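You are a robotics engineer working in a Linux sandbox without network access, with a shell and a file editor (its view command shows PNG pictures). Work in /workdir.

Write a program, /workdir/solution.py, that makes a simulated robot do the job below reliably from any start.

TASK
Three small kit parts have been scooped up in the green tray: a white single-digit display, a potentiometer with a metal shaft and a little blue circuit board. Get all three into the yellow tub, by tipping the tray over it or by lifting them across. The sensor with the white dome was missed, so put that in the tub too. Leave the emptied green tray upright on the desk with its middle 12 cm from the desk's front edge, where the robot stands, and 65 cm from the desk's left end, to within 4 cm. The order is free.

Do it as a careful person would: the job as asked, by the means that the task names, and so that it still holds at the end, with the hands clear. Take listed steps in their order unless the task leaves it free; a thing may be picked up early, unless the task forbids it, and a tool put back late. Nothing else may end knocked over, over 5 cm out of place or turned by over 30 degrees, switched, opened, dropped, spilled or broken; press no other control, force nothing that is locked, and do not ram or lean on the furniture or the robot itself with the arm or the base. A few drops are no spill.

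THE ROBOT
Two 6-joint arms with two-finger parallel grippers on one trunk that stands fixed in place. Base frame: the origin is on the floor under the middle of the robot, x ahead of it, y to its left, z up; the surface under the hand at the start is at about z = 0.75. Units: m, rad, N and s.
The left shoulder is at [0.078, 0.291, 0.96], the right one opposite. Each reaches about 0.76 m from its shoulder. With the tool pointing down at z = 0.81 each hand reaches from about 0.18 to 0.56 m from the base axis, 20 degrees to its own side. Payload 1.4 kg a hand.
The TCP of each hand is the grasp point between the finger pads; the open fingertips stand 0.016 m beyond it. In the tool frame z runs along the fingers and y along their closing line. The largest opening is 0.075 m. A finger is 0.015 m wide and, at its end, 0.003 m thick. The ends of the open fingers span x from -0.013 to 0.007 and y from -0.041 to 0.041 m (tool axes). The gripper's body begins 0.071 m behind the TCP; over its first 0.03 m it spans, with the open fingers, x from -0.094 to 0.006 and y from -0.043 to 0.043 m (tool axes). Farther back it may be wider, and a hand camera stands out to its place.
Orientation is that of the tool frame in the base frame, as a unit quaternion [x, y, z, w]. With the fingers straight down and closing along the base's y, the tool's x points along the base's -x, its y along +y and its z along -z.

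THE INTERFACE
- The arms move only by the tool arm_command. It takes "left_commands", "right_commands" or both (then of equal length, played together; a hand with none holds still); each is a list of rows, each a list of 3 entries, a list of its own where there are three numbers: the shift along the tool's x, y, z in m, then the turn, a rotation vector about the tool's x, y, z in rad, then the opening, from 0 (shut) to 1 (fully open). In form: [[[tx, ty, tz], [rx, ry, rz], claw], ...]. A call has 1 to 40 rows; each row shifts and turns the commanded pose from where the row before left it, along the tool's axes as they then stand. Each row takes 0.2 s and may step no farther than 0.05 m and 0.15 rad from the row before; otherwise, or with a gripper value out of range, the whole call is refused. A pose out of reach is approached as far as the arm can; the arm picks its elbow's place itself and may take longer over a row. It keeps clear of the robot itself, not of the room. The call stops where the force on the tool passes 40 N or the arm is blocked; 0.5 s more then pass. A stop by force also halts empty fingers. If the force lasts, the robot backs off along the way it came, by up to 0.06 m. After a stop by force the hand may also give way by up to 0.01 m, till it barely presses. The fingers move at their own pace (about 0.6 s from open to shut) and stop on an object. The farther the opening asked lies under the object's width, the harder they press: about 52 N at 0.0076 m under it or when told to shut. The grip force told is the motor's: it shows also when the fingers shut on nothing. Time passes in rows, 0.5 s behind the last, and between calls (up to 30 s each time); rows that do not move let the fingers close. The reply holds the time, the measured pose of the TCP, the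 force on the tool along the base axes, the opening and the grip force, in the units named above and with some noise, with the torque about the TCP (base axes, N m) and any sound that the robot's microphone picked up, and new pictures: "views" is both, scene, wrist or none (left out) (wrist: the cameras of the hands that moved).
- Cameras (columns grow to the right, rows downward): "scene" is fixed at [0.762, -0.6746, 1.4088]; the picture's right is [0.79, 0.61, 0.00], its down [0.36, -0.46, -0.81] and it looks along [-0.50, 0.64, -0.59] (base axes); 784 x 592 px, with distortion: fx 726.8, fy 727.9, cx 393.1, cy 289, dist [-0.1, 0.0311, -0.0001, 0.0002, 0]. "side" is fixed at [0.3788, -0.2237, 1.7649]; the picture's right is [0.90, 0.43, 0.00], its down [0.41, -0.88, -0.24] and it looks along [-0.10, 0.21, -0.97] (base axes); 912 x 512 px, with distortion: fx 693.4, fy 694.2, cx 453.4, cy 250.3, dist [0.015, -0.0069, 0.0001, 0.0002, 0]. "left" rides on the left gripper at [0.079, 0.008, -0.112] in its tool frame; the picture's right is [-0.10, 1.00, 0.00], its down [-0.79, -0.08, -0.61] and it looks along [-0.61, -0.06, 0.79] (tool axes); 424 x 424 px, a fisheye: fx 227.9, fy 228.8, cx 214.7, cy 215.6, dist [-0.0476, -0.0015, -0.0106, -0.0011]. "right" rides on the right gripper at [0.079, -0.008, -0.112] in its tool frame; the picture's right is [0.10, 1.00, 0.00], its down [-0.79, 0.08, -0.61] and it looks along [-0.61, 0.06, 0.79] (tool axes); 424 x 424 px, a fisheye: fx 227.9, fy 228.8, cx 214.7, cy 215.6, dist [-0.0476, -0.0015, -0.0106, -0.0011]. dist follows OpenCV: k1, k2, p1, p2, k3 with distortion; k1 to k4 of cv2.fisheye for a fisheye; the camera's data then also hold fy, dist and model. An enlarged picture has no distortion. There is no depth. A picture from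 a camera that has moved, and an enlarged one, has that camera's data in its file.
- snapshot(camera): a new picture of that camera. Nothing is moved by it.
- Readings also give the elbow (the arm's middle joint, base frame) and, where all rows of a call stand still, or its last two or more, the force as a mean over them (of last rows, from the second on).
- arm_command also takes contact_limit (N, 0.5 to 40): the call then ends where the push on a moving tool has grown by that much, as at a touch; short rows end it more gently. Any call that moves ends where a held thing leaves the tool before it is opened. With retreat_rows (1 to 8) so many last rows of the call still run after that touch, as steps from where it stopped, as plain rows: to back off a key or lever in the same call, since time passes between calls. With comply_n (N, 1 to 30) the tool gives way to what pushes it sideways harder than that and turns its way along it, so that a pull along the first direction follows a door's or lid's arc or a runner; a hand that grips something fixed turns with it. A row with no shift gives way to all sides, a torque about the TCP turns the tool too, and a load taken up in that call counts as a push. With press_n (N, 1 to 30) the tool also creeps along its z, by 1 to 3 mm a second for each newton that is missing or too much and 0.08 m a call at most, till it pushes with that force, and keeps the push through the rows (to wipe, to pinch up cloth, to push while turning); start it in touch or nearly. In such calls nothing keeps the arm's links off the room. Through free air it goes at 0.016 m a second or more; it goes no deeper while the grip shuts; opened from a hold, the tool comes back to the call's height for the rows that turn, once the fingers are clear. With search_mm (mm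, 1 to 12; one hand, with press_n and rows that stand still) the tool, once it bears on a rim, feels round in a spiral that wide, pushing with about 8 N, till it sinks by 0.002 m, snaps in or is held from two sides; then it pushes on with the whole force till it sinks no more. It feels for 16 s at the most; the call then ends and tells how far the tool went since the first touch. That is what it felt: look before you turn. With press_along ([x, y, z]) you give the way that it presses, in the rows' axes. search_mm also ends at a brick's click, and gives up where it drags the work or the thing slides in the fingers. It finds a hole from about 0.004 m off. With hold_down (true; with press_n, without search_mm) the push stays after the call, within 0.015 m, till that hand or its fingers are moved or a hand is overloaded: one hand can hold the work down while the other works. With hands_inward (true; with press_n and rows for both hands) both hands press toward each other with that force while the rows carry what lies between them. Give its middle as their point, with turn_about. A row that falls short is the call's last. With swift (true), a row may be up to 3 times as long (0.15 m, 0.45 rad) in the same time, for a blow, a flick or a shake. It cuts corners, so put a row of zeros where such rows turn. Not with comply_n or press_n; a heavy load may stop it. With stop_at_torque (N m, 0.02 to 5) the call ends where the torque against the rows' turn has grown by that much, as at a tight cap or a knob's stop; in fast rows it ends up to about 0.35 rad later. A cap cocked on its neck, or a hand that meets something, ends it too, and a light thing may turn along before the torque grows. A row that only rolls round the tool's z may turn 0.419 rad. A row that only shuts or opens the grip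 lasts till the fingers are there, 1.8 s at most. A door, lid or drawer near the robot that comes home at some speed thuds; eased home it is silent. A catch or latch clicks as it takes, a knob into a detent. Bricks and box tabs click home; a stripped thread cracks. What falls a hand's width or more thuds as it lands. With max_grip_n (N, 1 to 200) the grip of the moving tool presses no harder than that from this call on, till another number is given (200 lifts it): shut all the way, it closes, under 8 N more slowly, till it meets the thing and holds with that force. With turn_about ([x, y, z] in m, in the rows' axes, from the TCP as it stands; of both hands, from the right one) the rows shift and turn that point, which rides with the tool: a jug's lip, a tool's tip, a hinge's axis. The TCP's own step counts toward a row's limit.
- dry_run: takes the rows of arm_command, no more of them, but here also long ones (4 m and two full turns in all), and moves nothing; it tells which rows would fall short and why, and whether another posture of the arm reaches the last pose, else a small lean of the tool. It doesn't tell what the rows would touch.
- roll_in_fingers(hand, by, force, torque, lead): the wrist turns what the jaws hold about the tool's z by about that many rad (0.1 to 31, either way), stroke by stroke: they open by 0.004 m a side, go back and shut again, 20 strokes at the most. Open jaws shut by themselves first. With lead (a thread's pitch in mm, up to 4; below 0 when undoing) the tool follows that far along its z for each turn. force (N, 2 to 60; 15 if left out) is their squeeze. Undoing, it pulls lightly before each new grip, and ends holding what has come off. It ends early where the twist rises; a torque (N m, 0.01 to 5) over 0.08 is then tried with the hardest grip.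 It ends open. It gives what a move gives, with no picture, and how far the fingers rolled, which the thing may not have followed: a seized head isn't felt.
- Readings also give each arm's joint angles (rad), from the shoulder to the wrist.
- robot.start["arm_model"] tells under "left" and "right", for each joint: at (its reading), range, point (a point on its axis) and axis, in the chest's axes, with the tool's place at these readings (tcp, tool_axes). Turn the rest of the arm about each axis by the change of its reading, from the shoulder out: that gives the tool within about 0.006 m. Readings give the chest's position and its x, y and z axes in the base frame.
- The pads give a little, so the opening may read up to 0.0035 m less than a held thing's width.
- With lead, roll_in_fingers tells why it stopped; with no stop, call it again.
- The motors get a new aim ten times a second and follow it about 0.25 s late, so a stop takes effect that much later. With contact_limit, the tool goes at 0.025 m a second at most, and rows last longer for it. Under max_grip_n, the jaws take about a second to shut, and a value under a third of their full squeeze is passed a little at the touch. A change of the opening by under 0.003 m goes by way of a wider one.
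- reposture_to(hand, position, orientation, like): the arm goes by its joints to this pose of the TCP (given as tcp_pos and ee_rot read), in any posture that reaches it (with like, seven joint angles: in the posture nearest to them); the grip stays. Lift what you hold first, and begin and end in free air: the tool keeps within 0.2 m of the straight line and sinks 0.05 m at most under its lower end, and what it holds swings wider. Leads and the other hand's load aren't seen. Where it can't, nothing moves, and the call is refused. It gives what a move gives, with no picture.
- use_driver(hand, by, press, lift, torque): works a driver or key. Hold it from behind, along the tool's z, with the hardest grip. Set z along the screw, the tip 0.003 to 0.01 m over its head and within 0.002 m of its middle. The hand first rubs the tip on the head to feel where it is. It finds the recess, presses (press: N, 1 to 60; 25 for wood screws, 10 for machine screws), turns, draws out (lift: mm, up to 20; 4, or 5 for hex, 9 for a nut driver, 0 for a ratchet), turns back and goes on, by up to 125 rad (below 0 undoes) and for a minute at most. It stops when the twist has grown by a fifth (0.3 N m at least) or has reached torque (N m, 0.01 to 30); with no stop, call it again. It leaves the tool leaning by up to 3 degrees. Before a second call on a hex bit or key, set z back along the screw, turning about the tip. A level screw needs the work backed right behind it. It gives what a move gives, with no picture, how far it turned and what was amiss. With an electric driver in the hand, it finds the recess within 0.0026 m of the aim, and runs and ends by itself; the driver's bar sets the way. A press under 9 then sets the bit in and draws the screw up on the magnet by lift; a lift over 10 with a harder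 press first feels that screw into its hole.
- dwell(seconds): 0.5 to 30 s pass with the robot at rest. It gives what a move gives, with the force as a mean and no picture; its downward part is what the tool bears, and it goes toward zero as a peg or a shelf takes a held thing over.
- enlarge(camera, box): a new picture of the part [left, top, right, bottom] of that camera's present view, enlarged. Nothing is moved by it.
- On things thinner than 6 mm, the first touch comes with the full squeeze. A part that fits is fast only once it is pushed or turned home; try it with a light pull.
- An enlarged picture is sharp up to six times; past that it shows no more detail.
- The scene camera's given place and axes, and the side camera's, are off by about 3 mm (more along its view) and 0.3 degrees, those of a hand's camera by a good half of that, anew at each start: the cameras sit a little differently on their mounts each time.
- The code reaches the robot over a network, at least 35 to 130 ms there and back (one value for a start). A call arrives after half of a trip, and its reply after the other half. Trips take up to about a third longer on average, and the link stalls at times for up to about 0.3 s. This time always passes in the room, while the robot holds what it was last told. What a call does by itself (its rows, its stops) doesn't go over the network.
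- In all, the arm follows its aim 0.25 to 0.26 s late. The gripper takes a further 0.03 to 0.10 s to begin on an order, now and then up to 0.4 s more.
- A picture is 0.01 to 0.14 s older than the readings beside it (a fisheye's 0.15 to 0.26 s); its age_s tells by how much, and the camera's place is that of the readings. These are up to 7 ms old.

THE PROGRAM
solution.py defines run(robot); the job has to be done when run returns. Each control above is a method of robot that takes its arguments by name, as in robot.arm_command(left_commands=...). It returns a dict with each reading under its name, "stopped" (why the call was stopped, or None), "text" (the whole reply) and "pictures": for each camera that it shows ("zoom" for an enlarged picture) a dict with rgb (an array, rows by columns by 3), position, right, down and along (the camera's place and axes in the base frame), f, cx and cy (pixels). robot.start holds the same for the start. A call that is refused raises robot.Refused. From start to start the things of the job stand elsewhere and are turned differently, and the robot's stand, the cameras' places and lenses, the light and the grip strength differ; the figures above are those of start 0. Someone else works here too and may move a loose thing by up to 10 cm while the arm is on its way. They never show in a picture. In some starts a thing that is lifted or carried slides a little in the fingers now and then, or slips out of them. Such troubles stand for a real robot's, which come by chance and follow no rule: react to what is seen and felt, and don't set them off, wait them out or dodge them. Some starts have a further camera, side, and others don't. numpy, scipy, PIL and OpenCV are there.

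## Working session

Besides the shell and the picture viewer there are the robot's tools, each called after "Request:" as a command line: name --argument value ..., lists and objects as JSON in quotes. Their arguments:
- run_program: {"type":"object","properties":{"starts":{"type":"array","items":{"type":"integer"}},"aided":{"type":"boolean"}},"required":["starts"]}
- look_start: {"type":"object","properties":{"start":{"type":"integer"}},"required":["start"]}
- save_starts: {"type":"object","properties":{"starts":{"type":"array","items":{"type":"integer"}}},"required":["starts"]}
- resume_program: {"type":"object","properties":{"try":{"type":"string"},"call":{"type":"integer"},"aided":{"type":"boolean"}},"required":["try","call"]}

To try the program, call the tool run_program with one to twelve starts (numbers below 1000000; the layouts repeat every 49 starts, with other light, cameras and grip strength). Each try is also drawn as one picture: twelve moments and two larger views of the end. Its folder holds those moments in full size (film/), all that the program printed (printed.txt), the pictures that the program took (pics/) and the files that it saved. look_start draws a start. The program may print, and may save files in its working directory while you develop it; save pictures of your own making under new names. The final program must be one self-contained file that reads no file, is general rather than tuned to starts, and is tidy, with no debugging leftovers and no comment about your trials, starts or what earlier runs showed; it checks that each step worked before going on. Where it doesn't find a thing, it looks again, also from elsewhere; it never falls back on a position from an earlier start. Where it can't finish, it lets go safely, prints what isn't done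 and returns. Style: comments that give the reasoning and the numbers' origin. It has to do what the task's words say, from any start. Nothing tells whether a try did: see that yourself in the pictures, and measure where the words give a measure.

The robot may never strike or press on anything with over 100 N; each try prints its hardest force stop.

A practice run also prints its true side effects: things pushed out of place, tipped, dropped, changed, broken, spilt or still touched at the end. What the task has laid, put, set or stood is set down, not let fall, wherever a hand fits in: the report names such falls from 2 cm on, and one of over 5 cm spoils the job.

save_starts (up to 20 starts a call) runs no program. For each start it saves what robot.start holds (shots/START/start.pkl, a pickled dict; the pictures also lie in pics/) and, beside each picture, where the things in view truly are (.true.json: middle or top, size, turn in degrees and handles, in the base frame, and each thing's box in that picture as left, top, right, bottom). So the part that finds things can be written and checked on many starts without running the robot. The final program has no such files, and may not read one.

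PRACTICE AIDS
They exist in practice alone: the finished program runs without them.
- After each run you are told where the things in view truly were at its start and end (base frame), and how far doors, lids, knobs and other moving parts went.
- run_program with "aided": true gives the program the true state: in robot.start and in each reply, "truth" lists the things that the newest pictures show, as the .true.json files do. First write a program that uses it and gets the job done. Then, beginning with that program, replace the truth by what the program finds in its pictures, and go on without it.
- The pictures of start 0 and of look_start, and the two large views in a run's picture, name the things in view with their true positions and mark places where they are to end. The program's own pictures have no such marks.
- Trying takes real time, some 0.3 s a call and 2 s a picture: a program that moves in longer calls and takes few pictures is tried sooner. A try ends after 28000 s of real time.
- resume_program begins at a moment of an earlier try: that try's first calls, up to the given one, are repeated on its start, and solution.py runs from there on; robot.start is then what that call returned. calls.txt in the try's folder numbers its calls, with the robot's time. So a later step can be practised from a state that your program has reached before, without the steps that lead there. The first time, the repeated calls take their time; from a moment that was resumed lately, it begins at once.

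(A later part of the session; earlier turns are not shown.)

```bash
cd /workdir; cat > dev/mont.py <<'E'
import cv2,numpy as np,sys
def mont(files,out,cols,scale=1.0,labels=None):
    ims=[cv2.imread(f) if isinstance(f,str) else f for f in files]
    ims=[cv2.resize(i,None,fx=scale,fy=scale,interpolation=cv2.INTER_AREA if scale<1 else cv2.INTER_CUBIC) for i in ims]
    h=max(i.shape[0] for i in ims);w=max(i.shape[1] for i in ims)
    rows=(len(ims)+cols-1)//cols
    M=np.zeros((h*rows,w*cols,3),np.uint8)
    for k,i in enumerate(ims):
        y,x=(k//cols)*h,(k%cols)*w
        M[y:y+i.shape[0],x:x+i.shape[1]]=i
        if labels: cv2.putText(M,str(labels[k]),(x+4,y+16),0,0.55,(0,255,255),2)
    cv2.imwrite(out,M)
if __name__=='__main__':
    cam=sys.argv[1]; ss=[int(a) for a in sys.argv[2:]]
    mont([f'shots/{s}/pics/000_{cam}.png' for s in ss],'pics/m.png',3,0.7,ss)
E
python3 dev/mont.py scene 1 2 3 6 8 12 14 20 28; cp pics/m.png pics/m1.png; python3 dev/mont.py side 1 2 3 6 8 12 14 20 28; python3 -c "
import pickle
for s in range(60):
    st=pickle.load(open(f'shots/{s}/start.pkl','rb'))
    print(s,[(c,p['rgb'].shape[:2],p['f'],p['model']) for c,p in st['pictures'].items()], st['pictures']['side']['position'])
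"
```

```text
0 [('scene', (592, 784), 726.8, 'radial'), ('right', (424, 424), 227.9, 'fisheye'), ('left', (424, 424), 227.9, 'fisheye'), ('side', (512, 912), 693.4, 'radial')] [ 0.3788 -0.2237  1.7649]
1 [('scene', (592, 784), 726.8, 'radial'), ('right', (424, 424), 227.9, 'fisheye'), ('left', (424, 424), 227.9, 'fisheye'), ('side', (512, 912), 693.4, 'radial')] [ 0.2987 -0.1502  1.7685]
2 [('scene', (592, 784), 611.1, 'radial'), ('right', (424, 424), 227.9, 'fisheye'), ('left', (424, 424), 227.9, 'fisheye'), ('side', (512, 912), 693.4, 'radial')] [ 0.2187 -0.2997  1.7158]
3 [('scene', (592, 784), 609.7, 'radial'), ('right', (424, 424), 227.9, 'fisheye'), ('left', (424, 424), 227.9, 'fisheye'), ('side', (512, 912), 693.4, 'radial')] [ 0.4672 -0.326   1.7371]
4 [('scene', (592, 784), 573.3, 'radial'), ('right', (424, 424), 227.9, 'fisheye'), ('left', (424, 424), 227.9, 'fisheye'), ('side', (512, 912), 477.2, 'radial')] [ 0.1779 -0.0277  1.7328]
5 [('scene', (592, 784), 704.8, 'radial'), ('right', (424, 424), 227.9, 'fisheye'), ('left', (424, 424), 227.9, 'fisheye'), ('side', (512, 912), 465.2, 'radial')] [ 0.2475 -0.0501  1.7295]
6 [('scene', (592, 784), 664.4, 'radial'), ('right', (424, 424), 227.9, 'fisheye'), ('left', (424, 424), 227.9, 'fisheye'), ('side', (512, 912), 689.2, 'radial')] [0.5146 0.0665 1.8119]
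7 [('scene', (592, 784), 726.8, 'radial'), ('right', (424, 424), 227.9, 'fisheye'), ('left', (424, 424), 227.9, 'fisheye'), ('side', (512, 912), 693.4, 'radial')] [ 0.2445 -0.2589  1.7386]
8 [('scene', (592, 784), 638.9, 'radial'), ('right', (424, 424), 227.9, 'fisheye'), ('left', (424, 424), 227.9, 'fisheye'), ('side', (512, 912), 693.4, 'radial')] [ 0.4883 -0.3878  1.6916]
9 [('scene', (592, 784), 726.5, 'radial'), ('right', (424, 424), 227.9, 'fisheye'), ('left', (424, 424), 227.9, 'fisheye'), ('side', (512, 912), 674.9, 'radial')] [0.3214 0.0709 1.7324]
10 [('scene', (592, 784), 591.3, 'radial'), ('right', (424, 424), 227.9, 'fisheye'), ('left', (424, 424), 227.9, 'fisheye'), ('side', (512, 912), 693.4, 'radial')] [ 0.3813 -0.271   1.7176]
11 [('scene', (592, 784), 682.1, 'radial'), ('right', (424, 424), 227.9, 'fisheye'), ('left', (424, 424), 227.9, 'fisheye'), ('side', (512, 912), 693.4, 'radial')] [ 0.3694 -0.2126  1.7404]
12 [('scene', (592, 784), 676.1, 'radial'), ('right', (424, 424), 227.9, 'fisheye'), ('left', (424, 424), 227.9, 'fisheye'), ('side', (512, 912), 693.4, 'radial')] [ 0.3274 -0.1893  1.7542]
13 [('scene', (592, 784), 703.0, 'radial'), ('right', (424, 424), 227.9, 'fisheye'), ('left', (424, 424), 227.9, 'fisheye'), ('side', (512, 912), 494.7, 'radial')] [5.603e-01 7.000e-04 1.730e+00]
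14 [('scene', (592, 784), 639.5, 'radial'), ('right', (424, 424), 227.9, 'fisheye'), ('left', (424, 424), 227.9, 'fisheye'), ('side', (512, 912), 675.2, 'radial')] [ 0.6317 -0.1004  1.7871]
15 [('scene', (592, 784), 726.8, 'radial'), ('right', (424, 424), 227.9, 'fisheye'), ('left', (424, 424), 227.9, 'fisheye'), ('side', (512, 912), 693.4, 'radial')] [ 0.2226 -0.2976  1.726 ]
16 [('scene', (592, 784), 597.8, 'radial'), ('right', (424, 424), 227.9, 'fisheye'), ('left', (424, 424), 227.9, 'fisheye'), ('side', (512, 912), 684.8, 'radial')] [ 0.3683 -0.1263  1.7187]
17 [('scene', (592, 784), 596.2, 'radial'), ('right', (424, 424), 227.9, 'fisheye'), ('left', (424, 424), 227.9, 'fisheye'), ('side', (512, 912), 693.4, 'radial')] [ 0.2344 -0.1509  1.7543]
18 [('scene', (592, 784), 726.8, 'radial'), ('right', (424, 424), 227.9, 'fisheye'), ('left', (424, 424), 227.9, 'fisheye'), ('side', (512, 912), 693.4, 'radial')] [ 0.5974 -0.0146  1.8181]
19 [('scene', (592, 784), 620.0, 'radial'), ('right', (424, 424), 227.9, 'fisheye'), ('left', (424, 424), 227.9, 'fisheye'), ('side', (512, 912), 693.4, 'radial')] [ 0.2021 -0.3399  1.695 ]
20 [('scene', (592, 784), 706.1, 'radial'), ('right', (424, 424), 227.9, 'fisheye'), ('left', (424, 424), 227.9, 'fisheye'), ('side', (512, 912), 527.4, 'radial')] [ 0.3944 -0.0094  1.7494]
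21 [('scene', (592, 784), 726.8, 'radial'), ('right', (424, 424), 227.9, 'fisheye'), ('left', (424, 424), 227.9, 'fisheye'), ('side', (512, 912), 633.0, 'radial')] [ 0.2464 -0.5161  1.7206]
22 [('scene', (592, 784), 565.5, 'radial'), ('right', (424, 424), 227.9, 'fisheye'), ('left', (424, 424), 227.9, 'fisheye'), ('side', (512, 912), 693.4, 'radial')] [ 0.5    -0.1469  1.729 ]
23 [('scene', (592, 784), 618.6, 'radial'), ('right', (424, 424), 227.9, 'fisheye'), ('left', (424, 424), 227.9, 'fisheye'), ('side', (512, 912), 614.0, 'radial')] [ 0.5448 -0.1409  1.7448]
24 [('scene', (592, 784), 548.8, 'radial'), ('right', (424, 424), 227.9, 'fisheye'), ('left', (424, 424), 227.9, 'fisheye'), ('side', (512, 912), 693.4, 'radial')] [ 0.3504 -0.1378  1.7411]
25 [('scene', (592, 784), 577.6, 'radial'), ('right', (424, 424), 227.9, 'fisheye'), ('left', (424, 424), 227.9, 'fisheye'), ('side', (512, 912), 693.4, 'radial')] [ 0.5036 -0.1187  1.7588]
26 [('scene', (592, 784), 648.5, 'radial'), ('right', (424, 424), 227.9, 'fisheye'), ('left', (424, 424), 227.9, 'fisheye'), ('side', (512, 912), 693.4, 'radial')] [ 0.3722 -0.3949  1.7058]
27 [('scene', (592, 784), 726.8, 'radial'), ('right', (424, 424), 227.9, 'fisheye'), ('left', (424, 424), 227.9, 'fisheye'), ('side', (512, 912), 693.4, 'radial')] [ 0.3402 -0.3442  1.7413]
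28 [('scene', (592, 784), 726.8, 'radial'), ('right', (424, 424), 227.9, 'fisheye'), ('left', (424, 424), 227.9, 'fisheye'), ('side', (512, 912), 656.6, 'radial')] [ 0.4661 -0.2896  1.8173]
29 [('scene', (592, 784), 614.1, 'radial'), ('right', (424, 424), 227.9, 'fisheye'), ('left', (424, 424), 227.9, 'fisheye'), ('side', (512, 912), 693.4, 'radial')] [ 0.3362 -0.1714  1.7623]
30 [('scene', (592, 784), 603.7, 'radial'), ('right', (424, 424), 227.9, 'fisheye'), ('left', (424, 424), 227.9, 'fisheye'), ('side', (512, 912), 693.4, 'radial')] [ 0.4908 -0.2392  1.7357]
31 [('scene', (592, 784), 726.8, 'radial'), ('right', (424, 424), 227.9, 'fisheye'), ('left', (424, 424), 227.9, 'fisheye'), ('side', (512, 912), 693.4, 'radial')] [ 0.3528 -0.202   1.7647]
32 [('scene', (592, 784), 623.0, 'radial'), ('right', (424, 424), 227.9, 'fisheye'), ('left', (424, 424), 227.9, 'fisheye'), ('side', (512, 912), 693.4, 'radial')] [ 0.3539 -0.1341  1.7677]
33 [('scene', (592, 784), 726.8, 'radial'), ('right', (424, 424), 227.9, 'fisheye'), ('left', (424, 424), 227.9, 'fisheye'), ('side', (512, 912), 693.4, 'radial')] [-0.0558 -0.3141  2.0504]
34 [('scene', (592, 784), 590.1, 'radial'), ('right', (424, 424), 227.9, 'fisheye'), ('left', (424, 424), 227.9, 'fisheye'), ('side', (512, 912), 684.0, 'radial')] [ 0.5495 -0.2407  1.7115]
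35 [('scene', (592, 784), 726.8, 'radial'), ('right', (424, 424), 227.9, 'fisheye'), ('left', (424, 424), 227.9, 'fisheye'), ('side', (512, 912), 619.0, 'radial')] [0.4204 0.0545 1.7349]
36 [('scene', (592, 784), 681.0, 'radial'), ('right', (424, 424), 227.9, 'fisheye'), ('left', (424, 424), 227.9, 'fisheye'), ('side', (512, 912), 460.5, 'radial')] [ 0.1354 -0.0713  1.7154]
37 [('scene', (592, 784), 726.8, 'radial'), ('right', (424, 424), 227.9, 'fisheye'), ('left', (424, 424), 227.9, 'fisheye'), ('side', (512, 912), 693.4, 'radial')] [ 0.2725 -0.1978  1.7667]
38 [('scene', (592, 784), 726.8, 'radial'), ('right', (424, 424), 227.9, 'fisheye'), ('left', (424, 424), 227.9, 'fisheye'), ('side', (512, 912), 516.5, 'radial')] [ 0.6714 -0.0707  1.6917]
39 [('scene', (592, 784), 687.7, 'radial'), ('right', (424, 424), 227.9, 'fisheye'), ('left', (424, 424), 227.9, 'fisheye'), ('side', (512, 912), 693.4, 'radial')] [ 0.2231 -0.2607  1.8352]
40 [('scene', (592, 784), 635.9, 'radial'), ('right', (424, 424), 227.9, 'fisheye'), ('left', (424, 424), 227.9, 'fisheye'), ('side', (512, 912), 693.4, 'radial')] [ 0.233  -0.3459  1.7115]
41 [('scene', (592, 784), 656.7, 'radial'), ('right', (424, 424), 227.9, 'fisheye'), ('left', (424, 424), 227.9, 'fisheye'), ('side', (512, 912), 693.4, 'radial')] [ 0.4935 -0.1793  1.8211]
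42 [('scene', (592, 784), 685.3, 'radial'), ('right', (424, 424), 227.9, 'fisheye'), ('left', (424, 424), 227.9, 'fisheye'), ('side', (512, 912), 693.4, 'radial')] [-0.0635 -0.3478  2.0279]
43 [('scene', (592, 784), 641.6, 'radial'), ('right', (424, 424), 227.9, 'fisheye'), ('left', (424, 424), 227.9, 'fisheye'), ('side', (512, 912), 693.4, 'radial')] [0.3698 0.1479 1.7035]
44 [('scene', (592, 784), 726.8, 'radial'), ('right', (424, 424), 227.9, 'fisheye'), ('left', (424, 424), 227.9, 'fisheye'), ('side', (512, 912), 513.1, 'radial')] [ 0.3719 -0.033   1.7601]
45 [('scene', (592, 784), 710.5, 'radial'), ('right', (424, 424), 227.9, 'fisheye'), ('left', (424, 424), 227.9, 'fisheye'), ('side', (512, 912), 582.4, 'radial')] [0.3342 0.0649 1.7274]
46 [('scene', (592, 784), 633.8, 'radial'), ('right', (424, 424), 227.9, 'fisheye'), ('left', (424, 424), 227.9, 'fisheye'), ('side', (512, 912), 693.4, 'radial')] [ 0.3654 -0.152   1.7718]
47 [('scene', (592, 784), 575.7, 'radial'), ('right', (424, 424), 227.9, 'fisheye'), ('left', (424, 424), 227.9, 'fisheye'), ('side', (512, 912), 693.4, 'radial')] [ 0.386  -0.0724  1.7652]
48 [('scene', (592, 784), 590.0, 'radial'), ('right', (424, 424), 227.9, 'fisheye'), ('left', (424, 424), 227.9, 'fisheye'), ('side', (512, 912), 578.2, 'radial')] [ 0.1441 -0.1754  1.7181]
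49 [('scene', (592, 784), 726.8, 'radial'), ('right', (424, 424), 227.9, 'fisheye'), ('left', (424, 424), 227.9, 'fisheye'), ('side', (512, 912), 693.4, 'radial')] [ 0.3022 -0.274   1.7607]
50 [('scene', (592, 784), 553.7, 'radial'), ('right', (424, 424), 227.9, 'fisheye'), ('left', (424, 424), 227.9, 'fisheye'), ('side', (512, 912), 693.4, 'radial')] [ 0.1821 -0.2384  1.7317]
51 [('scene', (592, 784), 726.8, 'radial'), ('right', (424, 424), 227.9, 'fisheye'), ('left', (424, 424), 227.9, 'fisheye'), ('side', (512, 912), 693.4, 'radial')] [ 0.2755 -0.2001  1.7378]
52 [('scene', (592, 784), 702.5, 'radial'), ('right', (424, 424), 227.9, 'fisheye'), ('left', (424, 424), 227.9, 'fisheye'), ('side', (512, 912), 551.9, 'radial')] [ 0.3388 -0.0425  1.7527]
53 [('scene', (592, 784), 712.8, 'radial'), ('right', (424, 424), 227.9, 'fisheye'), ('left', (424, 424), 227.9, 'fisheye'), ('side', (512, 912), 693.4, 'radial')] [ 0.4346 -0.216   1.7637]
54 [('scene', (592, 784), 709.0, 'radial'), ('right', (424, 424), 227.9, 'fisheye'), ('left', (424, 424), 227.9, 'fisheye'), ('side', (512, 912), 693.4, 'radial')] [ 0.5525 -0.322   1.7015]
55 [('scene', (592, 784), 726.8, 'radial'), ('right', (424, 424), 227.9, 'fisheye'), ('left', (424, 424), 227.9, 'fisheye'), ('side', (512, 912), 693.4, 'radial')] [ 0.256  -0.0677  1.8476]
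56 [('scene', (592, 784), 726.8, 'radial'), ('right', (424, 424), 227.9, 'fisheye'), ('left', (424, 424), 227.9, 'fisheye'), ('side', (512, 912), 693.4, 'radial')] [ 0.2543 -0.3068  1.7319]
57 [('scene', (592, 784), 619.2, 'radial'), ('right', (424, 424), 227.9, 'fisheye'), ('left', (424, 424), 227.9, 'fisheye'), ('side', (512, 912), 693.4, 'radial')] [ 0.5154 -0.2721  1.7284]
58 [('scene', (592, 784), 726.8, 'radial'), ('right', (424, 424), 227.9, 'fisheye'), ('left', (424, 424), 227.9, 'fisheye'), ('side', (512, 912), 693.4, 'radial')] [ 0.1481 -0.0631  2.0702]
59 [('scene', (592, 784), 635.8, 'radial'), ('right', (424, 424), 227.9, 'fisheye'), ('left', (424, 424), 227.9, 'fisheye'), ('side', (512, 912), 608.6, 'radial')] [ 0.0301 -0.1213  1.6866]
```

View /workdir/pics/m1.png

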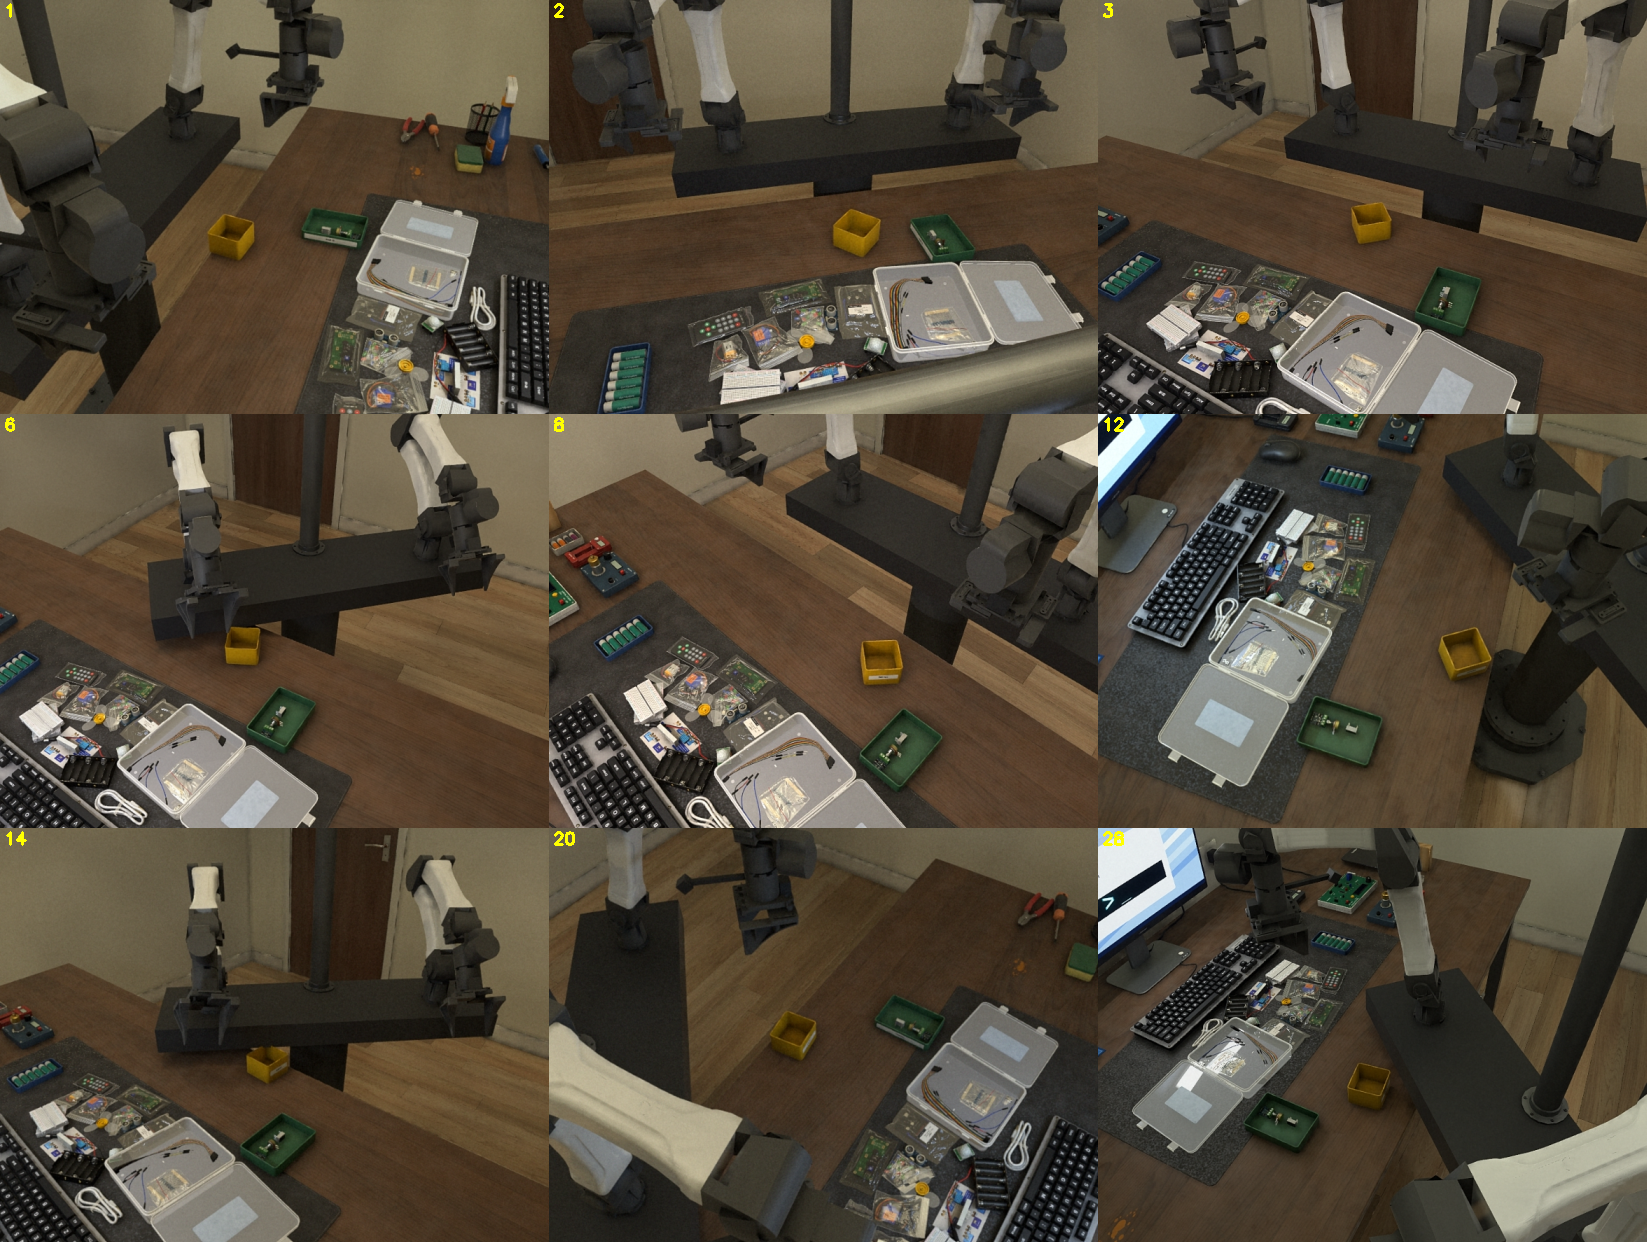

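View /workdir/pics/m.png

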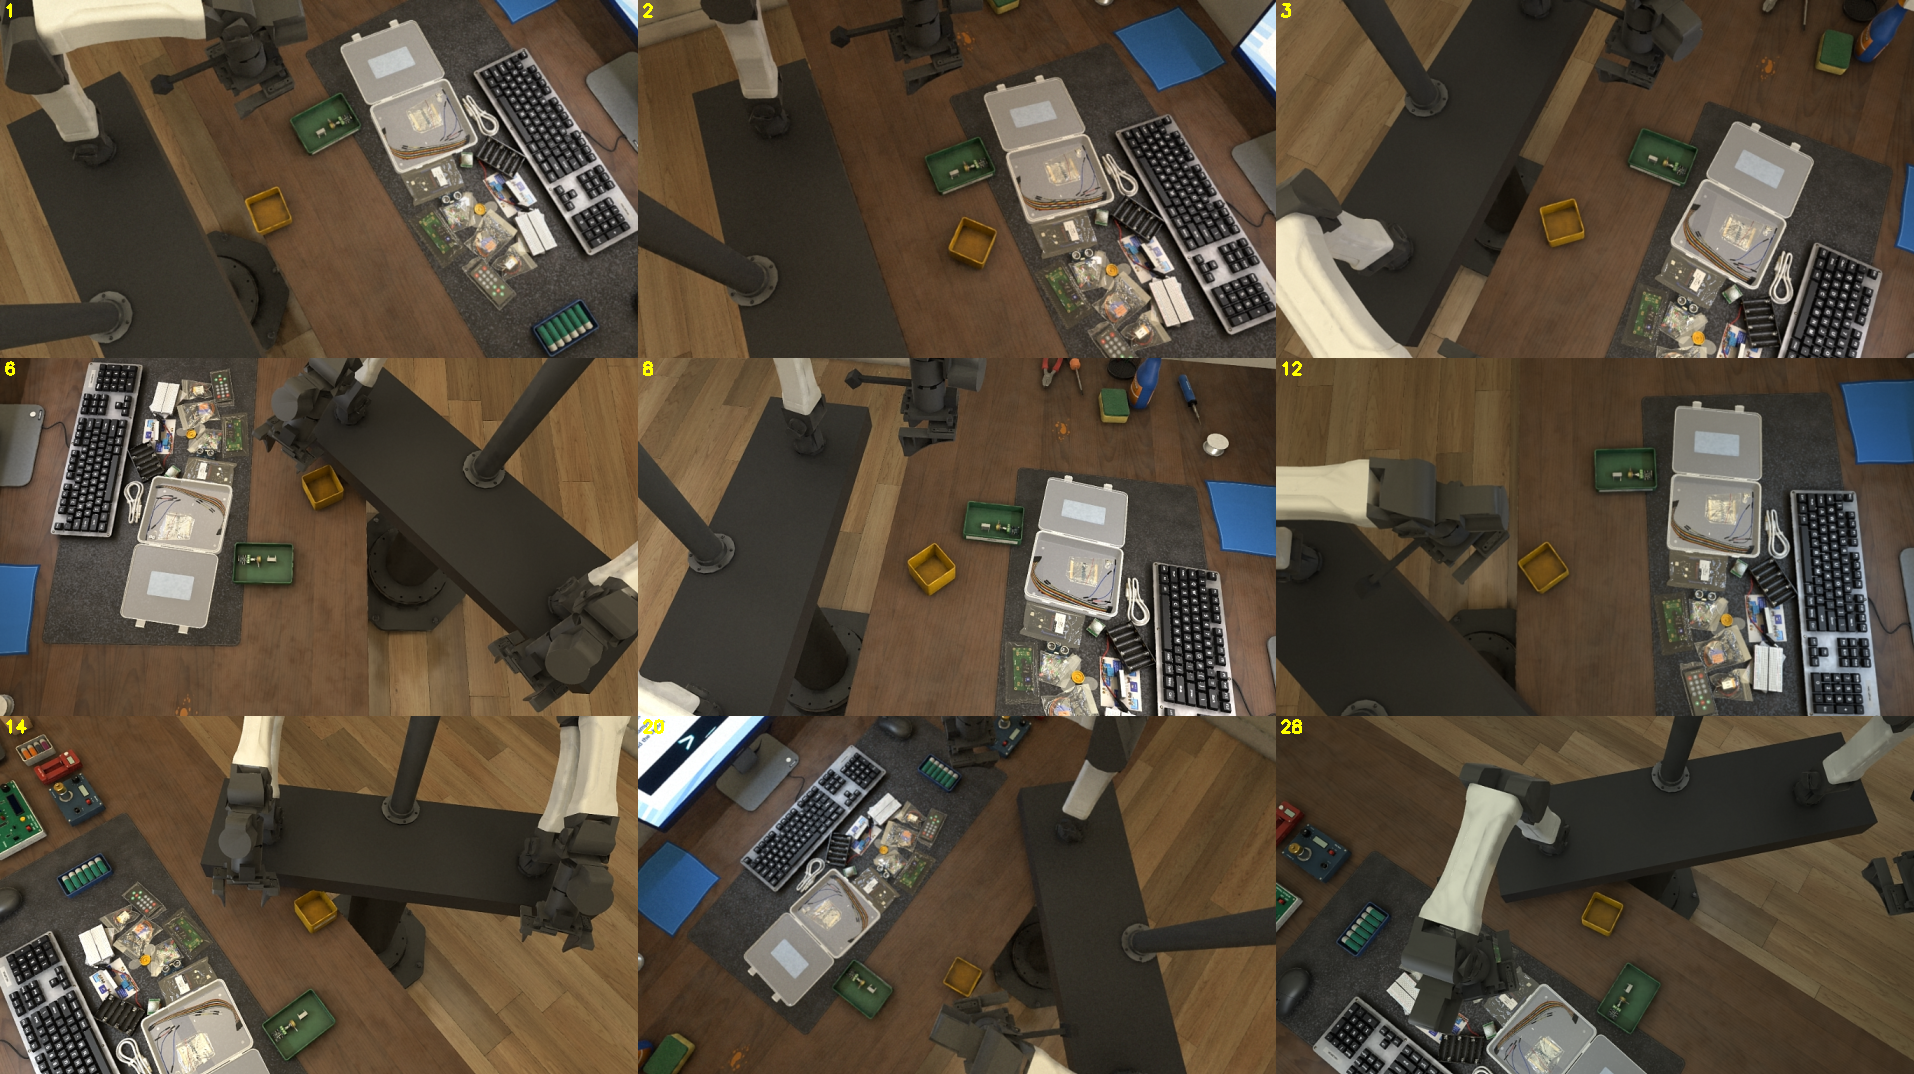

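```bash
cd /workdir; cat > solution.py <<'E'
import numpy as np, cv2, pickle
def proj(c,P):
    R=np.array([c['right'],c['down'],c['along']]); X=(np.asarray(P)-c['position'])@R.T
    x,y=X[0]/X[2],X[1]/X[2]; r2=x*x+y*y; k=c['dist']; s=1+k[0]*r2+k[1]*r2*r2
    return c['cx']+c['f']*x*s, c['cy']+c['fy']*y*s
def run(robot):
    T={t['name']:t for t in robot.start['truth']}
    print(robot.start['truth'])
    print([m for m in dir(robot) if not m.startswith('_')])
    for cam in ['scene','side']:
        c=robot.start['pictures'][cam]
        for n,h in [('motion sensor',50),('parts tray',65),('spent cell tub',50)]:
            u,v=proj(c,T[n].get('centre',T[n].get('top')))
            r=robot.enlarge(camera=cam,box=[int(u-h),int(v-h),int(u+h),int(v+h)])
            z=r['pictures']['zoom']; print({k:(v if k!='rgb' else v.shape) for k,v in z.items()}); print(r['text'])
    r=robot.enlarge(camera='left',box=[140,120,240,220])
    z=r['pictures']['zoom']; print({k:(v if k!='rgb' else v.shape) for k,v in z.items()}); print(r['text'], r.keys())
    r=robot.enlarge(camera='scene',box=[420,0,620,170])
    r=robot.dry_run(right_commands=[[[-0.34,0.33,0.2],[0,0,0],1]])
    print(r)
    r=robot.arm_command(left_commands=[[[0,0,0.02],[0,0,0],1]]*3,views='wrist')
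    print(r['text'],r.keys())
E
```

```text
(no output)
```

Request:
run_program --starts '[0]' --aided true

```text
start 0: the program ran to its end; ended at 2 s after 10 calls; force stops 0; side effects: none; picture: runs/004_start0/film.png
truly, at the start (base frame, m): motion sensor middle [0.619, -0.107, 0.764], turned -34.0 degrees; spent cell tub top [0.281, -0.13, 0.752], turned 21.0 degrees; motor driver board middle [0.437, 0.1, 0.76], turned -90.0 degrees; single-digit display middle [0.375, 0.097, 0.759], turned -90.0 degrees; potentiometer middle [0.406, 0.105, 0.762], turned -90.0 degrees; parts tray middle [0.392, 0.11, 0.763], turned 0.0 degrees; desk middle [0.65, -0.2, 0.375], turned -90.0 degrees; remote right key middle [0.515, -0.37, 0.759], slid to -0.0 (shut 0.0, open 0.0); remote three key middle [0.511, -0.352, 0.759], slid to -0.0 (shut 0.0, open 0.0); remote six key middle [0.509, -0.342, 0.759], slid to -0.0 (shut 0.0, open 0.0); remote nine key middle [0.506, -0.332, 0.759], slid to -0.0 (shut 0.0, open 0.0); remote hash key middle [0.504, -0.322, 0.759], slid to -0.0 (shut 0.0, open 0.0); remote up key middle [0.529, -0.378, 0.759], slid to -0.0 (shut 0.0, open 0.0); remote ok key middle [0.526, -0.368, 0.759], slid to -0.0 (shut 0.0, open 0.0); remote down key middle [0.524, -0.359, 0.759], slid to -0.0 (shut 0.0, open 0.0); remote two key middle [0.521, -0.349, 0.759], slid to -0.0 (shut 0.0, open 0.0)
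truly, at the end (base frame, m): motion sensor middle [0.619, -0.107, 0.764], turned -34.0 degrees; spent cell tub top [0.281, -0.13, 0.752], turned 21.0 degrees; motor driver board middle [0.437, 0.1, 0.76], turned -90.0 degrees; single-digit display middle [0.375, 0.097, 0.759], turned -90.0 degrees; potentiometer middle [0.406, 0.105, 0.762], turned -90.0 degrees; parts tray middle [0.392, 0.11, 0.763], turned 0.0 degrees; desk middle [0.65, -0.2, 0.375], turned -90.0 degrees; spent cell tub middle [0.281, -0.13, 0.775], turned 21.0 degrees; remote right key middle [0.515, -0.37, 0.759], slid to -0.0 (shut 0.0, open 0.0); remote three key middle [0.511, -0.352, 0.759], slid to -0.0 (shut 0.0, open 0.0); remote six key middle [0.509, -0.342, 0.759], slid to -0.0 (shut 0.0, open 0.0); remote nine key middle [0.506, -0.332, 0.759], slid to -0.0 (shut 0.0, open 0.0); kit box lid middle [0.592, 0.164, 0.772], turned to 186.0 degrees (shut 0.0, open 186.0); remote hash key middle [0.504, -0.322, 0.759], slid to -0.0 (shut 0.0, open 0.0); remote up key middle [0.529, -0.378, 0.759], slid to -0.0 (shut 0.0, open 0.0); remote ok key middle [0.526, -0.368, 0.759], slid to -0.0 (shut 0.0, open 0.0)
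truly, parts that move: remote right key slides from 0 (shut) to 0 (open) mm: -0 at the start, -0 to -0 on the way, -0 at the end; remote three key slides from 0 (shut) to 0 (open) mm: -0 at the start, -0 to -0 on the way, -0 at the end; remote six key slides from 0 (shut) to 0 (open) mm: -0 at the start, -0 to -0 on the way, -0 at the end; remote nine key slides from 0 (shut) to 0 (open) mm: -0 at the start, -0 to -0 on the way, -0 at the end; remote hash key slides from 0 (shut) to 0 (open) mm: -0 at the start, -0 to -0 on the way, -0 at the end; remote up key slides from 0 (shut) to 0 (open) mm: -0 at the start, -0 to -0 on the way, -0 at the end; remote ok key slides from 0 (shut) to 0 (open) mm: -0 at the start, -0 to -0 on the way, -0 at the end; remote down key slides from 0 (shut) to 0 (open) mm: -0 at the start, -0 to -0 on the way, -0 at the end
': 'remote six key', 'centre': [0.509, -0.342, 0.759], 'handles': [[0.509, -0.342, 0.759]], 'moves': 'slides', 'axis': [0.0, 0.0, -1.0], 'now': -0.0, 'shut_open': [0.0, 0.0]}, {'name': 'remote nine key', 'centre': [0.506, -0.332, 0.759], 'handles': [[0.506, -0.332, 0.759]], 'moves': 'slides', 'axis': [0.0, 0.0, -1.0], 'now': -0.0, 'shut_open': [0.0, 0.0]}, {'name': 'remote hash key', 'centre': [0.504, -0.322, 0.759], 'handles': [[0.504, -0.322, 0.759]], 'moves': 'slides', 'axis': [0.0, 0.0, -1.0], 'now': -0.0, 'shut_open': [0.0, 0.0]}, {'name': 'remote up key', 'centre': [0.529, -0.378, 0.759], 'handles': [[0.529, -0.378, 0.759]], 'moves': 'slides', 'axis': [0.0, 0.0, -1.0], 'now': -0.0, 'shut_open': [0.0, 0.0]}, {'name': 'remote ok key', 'centre': [0.526, -0.368, 0.759], 'handles': [[0.526, -0.368, 0.759]], 'moves': 'slides', 'axis': [0.0, 0.0, -1.0], 'now': -0.0, 'shut_open': [0.0, 0.0]}, {'name': 'remote down key', 'centre':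 [0.524, -0.359, 0.759], 'handles': [[0.524, -0.359, 0.759]], 'moves': 'slides', 'axis': [0.0, 0.0, -1.0], 'now': -0.0, 'shut_open': [0.0, 0.0]}, {'name': 'remote two key', 'centre': [0.521, -0.349, 0.759], 'handles': [[0.521, -0.349, 0.759]], 'moves': 'slides', 'axis': [0.0, 0.0, -1.0], 'now': -0.0, 'shut_open': [0.0, 0.0]}], 'pictures': {}}
time: 2.0
left_tcp_pos: [0.2927, 0.1635, 0.934]
left_ee_rot: [0.002, 1.0, -0.001, 0.006]
left_contact_force: [-0.3, -0.8, 2.4]
left_ft_torque: [0.03, 0.0, 0.02]
left_width: 0.075
left_gripper_force: 0.1
left_joint angles: [0.461, 0.141, 0.0, 1.855, 1.133, 1.576, 0.459]
left_elbow: [0.1109, 0.274, 1.221]
right_tcp_pos: [0.2777, -0.4413, 0.9888]
right_ee_rot: [0.0, 1.0, -0.005, 0.001]
right_contact_force: [0.0, 0.1, -0.1]
right_ft_torque: [-0.01, -0.01, 0.03]
right_width: 0.075
right_gripper_force: 0.1
right_joint angles: [-0.49, 0.091, 0.0, 1.696, 1.349, 1.58, -0.49]
right_elbow: [0.0989, -0.3209, 1.2232]
left joints allow a turn about the tool's z of: [2.618, -1.571]
chest position: [-0.0002, 0.0001, 0.96]
chest axes: [[1.0, 0.0, 0.0], [0.0, 1.0, 0.0], [0.0, 0.0, 1.0]] dict_keys(['stopped', 'text', 'time', 'left_tcp_pos', 'left_ee_rot', 'left_contact_force', 'left_ft_torque', 'left_width', 'left_gripper_force', 'left_joint angles', 'left_elbow', 'right_tcp_pos', 'right_ee_rot', 'right_contact_force', 'right_ft_torque', 'right_width', 'right_gripper_force', 'right_joint angles', 'right_elbow', "left joints allow a turn about the tool's z of", 'chest position', 'chest axes', 'truth', 'pictures'])
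```

```bash
cd /workdir; ls -R runs/004_start0 | head -60; cat runs/004_start0/calls.txt; cut -c1-900 runs/004_start0/printed.txt | grep -v -e ^left_ -e ^right_ | head -60; python3 -c "
import sys; sys.path.insert(0,'dev')
from mont import mont; import glob
fs=sorted(glob.glob('runs/004_start0/pics/*zoom*.png')); print(fs)
mont(fs[:6],'pics/m.png',3,0.8)"
```

```text
runs/004_start0:
calls.txt
film
film.png
pics
printed.txt
solution.py

runs/004_start0/film:
00_0s.png
01_0s.png
02_0s.png
03_0s.png
04_0s.png
05_0s.png
06_2s.png
07_2s.png
08_2s.png
09_2s.png
10_2s.png
11_2s.png

runs/004_start0/pics:
000_left.json
000_left.png
000_right.json
000_right.png
000_scene.json
000_scene.png
000_side.json
000_side.png
001_zoom.json
001_zoom.png
002_zoom.json
002_zoom.png
003_zoom.json
003_zoom.png
004_zoom.json
004_zoom.png
005_zoom.json
005_zoom.png
006_zoom.json
006_zoom.png
007_zoom.json
007_zoom.png
008_zoom.json
008_zoom.png
010_left.json
010_left.png
1 0.1 s enlarge
2 0.2 s enlarge
3 0.3 s enlarge
4 0.4 s enlarge
5 0.5 s enlarge
6 0.5 s enlarge
7 0.6 s enlarge
8 0.7 s enlarge
9 0.8 s dry_run
10 2.0 s arm_command
[{'name': 'motion sensor', 'centre': [0.619, -0.107, 0.764], 'size': [0.025, 0.032, 0.024], 'yaw': -34.0, 'tilt': 0, 'foot_top_z': [0.752, 0.776]}, {'name': 'spent cell tub', 'top': [0.281, -0.13, 0.752], 'size': [0.068, 0.068], 'yaw': 21.0}, {'name': 'motor driver board', 'centre': [0.437, 0.1, 0.76], 'size': [0.022, 0.028, 0.013], 'yaw': -90.0, 'tilt': 1, 'foot_top_z': [0.754, 0.767]}, {'name': 'single-digit display', 'centre': [0.375, 0.097, 0.759], 'size': [0.014, 0.019, 0.013], 'yaw': -90.0, 'tilt': 1, 'foot_top_z': [0.753, 0.766]}, {'name': 'potentiometer', 'centre': [0.406, 0.105, 0.762], 'size': [0.026, 0.015, 0.017], 'yaw': -90.0, 'tilt': 1, 'foot_top_z':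 [0.753, 0.77]}, {'name': 'parts tray', 'centre': [0.392, 0.11, 0.763], 'size': [0.13, 0.09, 0.024], 'yaw': 0.0, 'tilt': 1, 'foot_top_z': [0.75, 0.776]}, {'name': 'desk', 'centre': [0.65, -0.2, 0.375], 'size': [1.9, 0.98, 0.75],
['Refused', 'start']
{'position': array([ 0.762 , -0.6746,  1.4088]), 'right': array([0.7892, 0.6142, 0.    ]), 'down': array([ 0.3614, -0.4644, -0.8085]), 'along': array([-0.4965,  0.6381, -0.5885]), 'f': 4130.5, 'cx': -803.5, 'cy': -749.2, 'age_s': 0.021, 'rgb': (591, 784, 3)}
5.68 times; it has an f, cx and cy of its own
{'position': array([ 0.762 , -0.6746,  1.4088]), 'right': array([0.7892, 0.6142, 0.    ]), 'down': array([ 0.3614, -0.4644, -0.8085]), 'along': array([-0.4965,  0.6381, -0.5885]), 'f': 3285.8, 'cx': -194.4, 'cy': 222.6, 'age_s': 0.045, 'rgb': (591, 784, 3)}
4.52 times; it has an f, cx and cy of its own
{'position': array([ 0.762 , -0.6746,  1.4088]), 'right': array([0.7892, 0.6142, 0.    ]), 'down': array([ 0.3614, -0.4644, -0.8085]), 'along': array([-0.4965,  0.6381, -0.5885]), 'f': 4279.5, 'cx': 593.5, 'cy': -159.1, 'age_s': 0.035, 'rgb': (591, 784, 3)}
5.89 times; it has an f, cx and cy of its own
{'position': array([ 0.3788, -0.2237,  1.7649]), 'right': array([0.9043, 0.427 , 0.    ]), 'down': array([ 0.4147, -0.8784, -0.2377]), 'along': array([-0.1015,  0.2149, -0.9713]), 'f': 3572.1, 'cx': -523.8, 'cy': -604.3, 'age_s': 0.031, 'rgb': (514, 912, 3)}
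5.15 times; it has an f, cx and cy of its own
{'position': array([ 0.3788, -0.2237,  1.7649]), 'right': array([0.9043, 0.427 , 0.    ]), 'down': array([ 0.4147, -0.8784, -0.2377]), 'along': array([-0.1015,  0.2149, -0.9713]), 'f': 2743.9, 'cx': 50.3, 'cy': 388.4, 'age_s': 0.021, 'rgb': (514, 912, 3)}
3.96 times; it has an f, cx and cy of its own
{'position': array([ 0.3788, -0.2237,  1.7649]), 'right': array([0.9043, 0.427 , 0.    ]), 'down': array([ 0.4147, -0.8784, -0.2377]), 'along': array([-0.1015,  0.2149, -0.9713]), 'f': 3569.1, 'cx': 627.9, 'cy': -158.0, 'age_s': 0.045, 'rgb': (514, 912, 3)}
5.15 times; it has an f, cx and cy of its own
{'position': array([0.2117, 0.1715, 1.104 ]), 'right': array([0.102 , 0.9948, 0.0037]), 'down': array([ 0.7845, -0.0828,  0.6146]), 'along': array([ 0.6116, -0.0598, -0.7889]), 'f': 864.6, 'cx': 319.5, 'cy': 406.4, 'age_s': 0.208, 'rgb': (424, 424, 3)}
3.79 times; it has an f, cx and cy of its own dict_keys(['stopped', 'text', '3.79 times; it has an f, cx and cy of its own', 'truth', 'pictures'])
{'stopped': None, 'text': 'right hand would fall short: row 1 (row 1: joint 4 at its end (1 is at the shoulder); short by 0.133 m and 0.0 rad; no clear posture reaches the last pose from here)', 'right hand would fall short': 'row 1 (row 1: joint 4 at its end (1 is at the shoulder); short by 0.133 m and 0.0 rad; no clear posture reaches the last pose from here)', 'truth': [{'name': 'motion sensor', 'centre': [0.619, -0.107, 0.764], 'size': [0.025, 0.032, 0.024], 'yaw': -34.0, 'tilt': 0, 'foot_top_z': [0.752, 0.776]}, {'name': 'spent cell tub', 'top': [0.281, -0.13, 0.752], 'size': [0.068, 0.068], 'yaw': 21.0}, {'name': 'motor driver board', 'centre': [0.437, 0.1, 0.76], 'size': [0.022, 0.028, 0.013], 'yaw': -90.0, 'tilt': 1, 'foot_top_z':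 [0.754, 0.767]}, {'name': 'single-digit display', 'centre': [0.375, 0.097, 0.759], 'size': [0.014, 0.019, 0.013], 'yaw': -90.0, 'tilt': 1, 'foot_top_z'
time: 2.0
left joints allow a turn about the tool's z of: [2.618, -1.571]
chest position: [-0.0002, 0.0001, 0.96]
chest axes: [[1.0, 0.0, 0.0], [0.0, 1.0, 0.0], [0.0, 0.0, 1.0]] dict_keys(['stopped', 'text', 'time', 'left_tcp_pos', 'left_ee_rot', 'left_contact_force', 'left_ft_torque', 'left_width', 'left_gripper_force', 'left_joint angles', 'left_elbow', 'right_tcp_pos', 'right_ee_rot', 'right_contact_force', 'right_ft_torque', 'right_width', 'right_gripper_force', 'right_joint angles', 'right_elbow', "left joints allow a turn about the tool's z of", 'chest position', 'chest axes', 'truth', 'pictures'])
['runs/004_start0/pics/001_zoom.png', 'runs/004_start0/pics/002_zoom.png', 'runs/004_start0/pics/003_zoom.png', 'runs/004_start0/pics/004_zoom.png', 'runs/004_start0/pics/005_zoom.png', 'runs/004_start0/pics/006_zoom.png', 'runs/004_start0/pics/007_zoom.png', 'runs/004_start0/pics/008_zoom.png']
```

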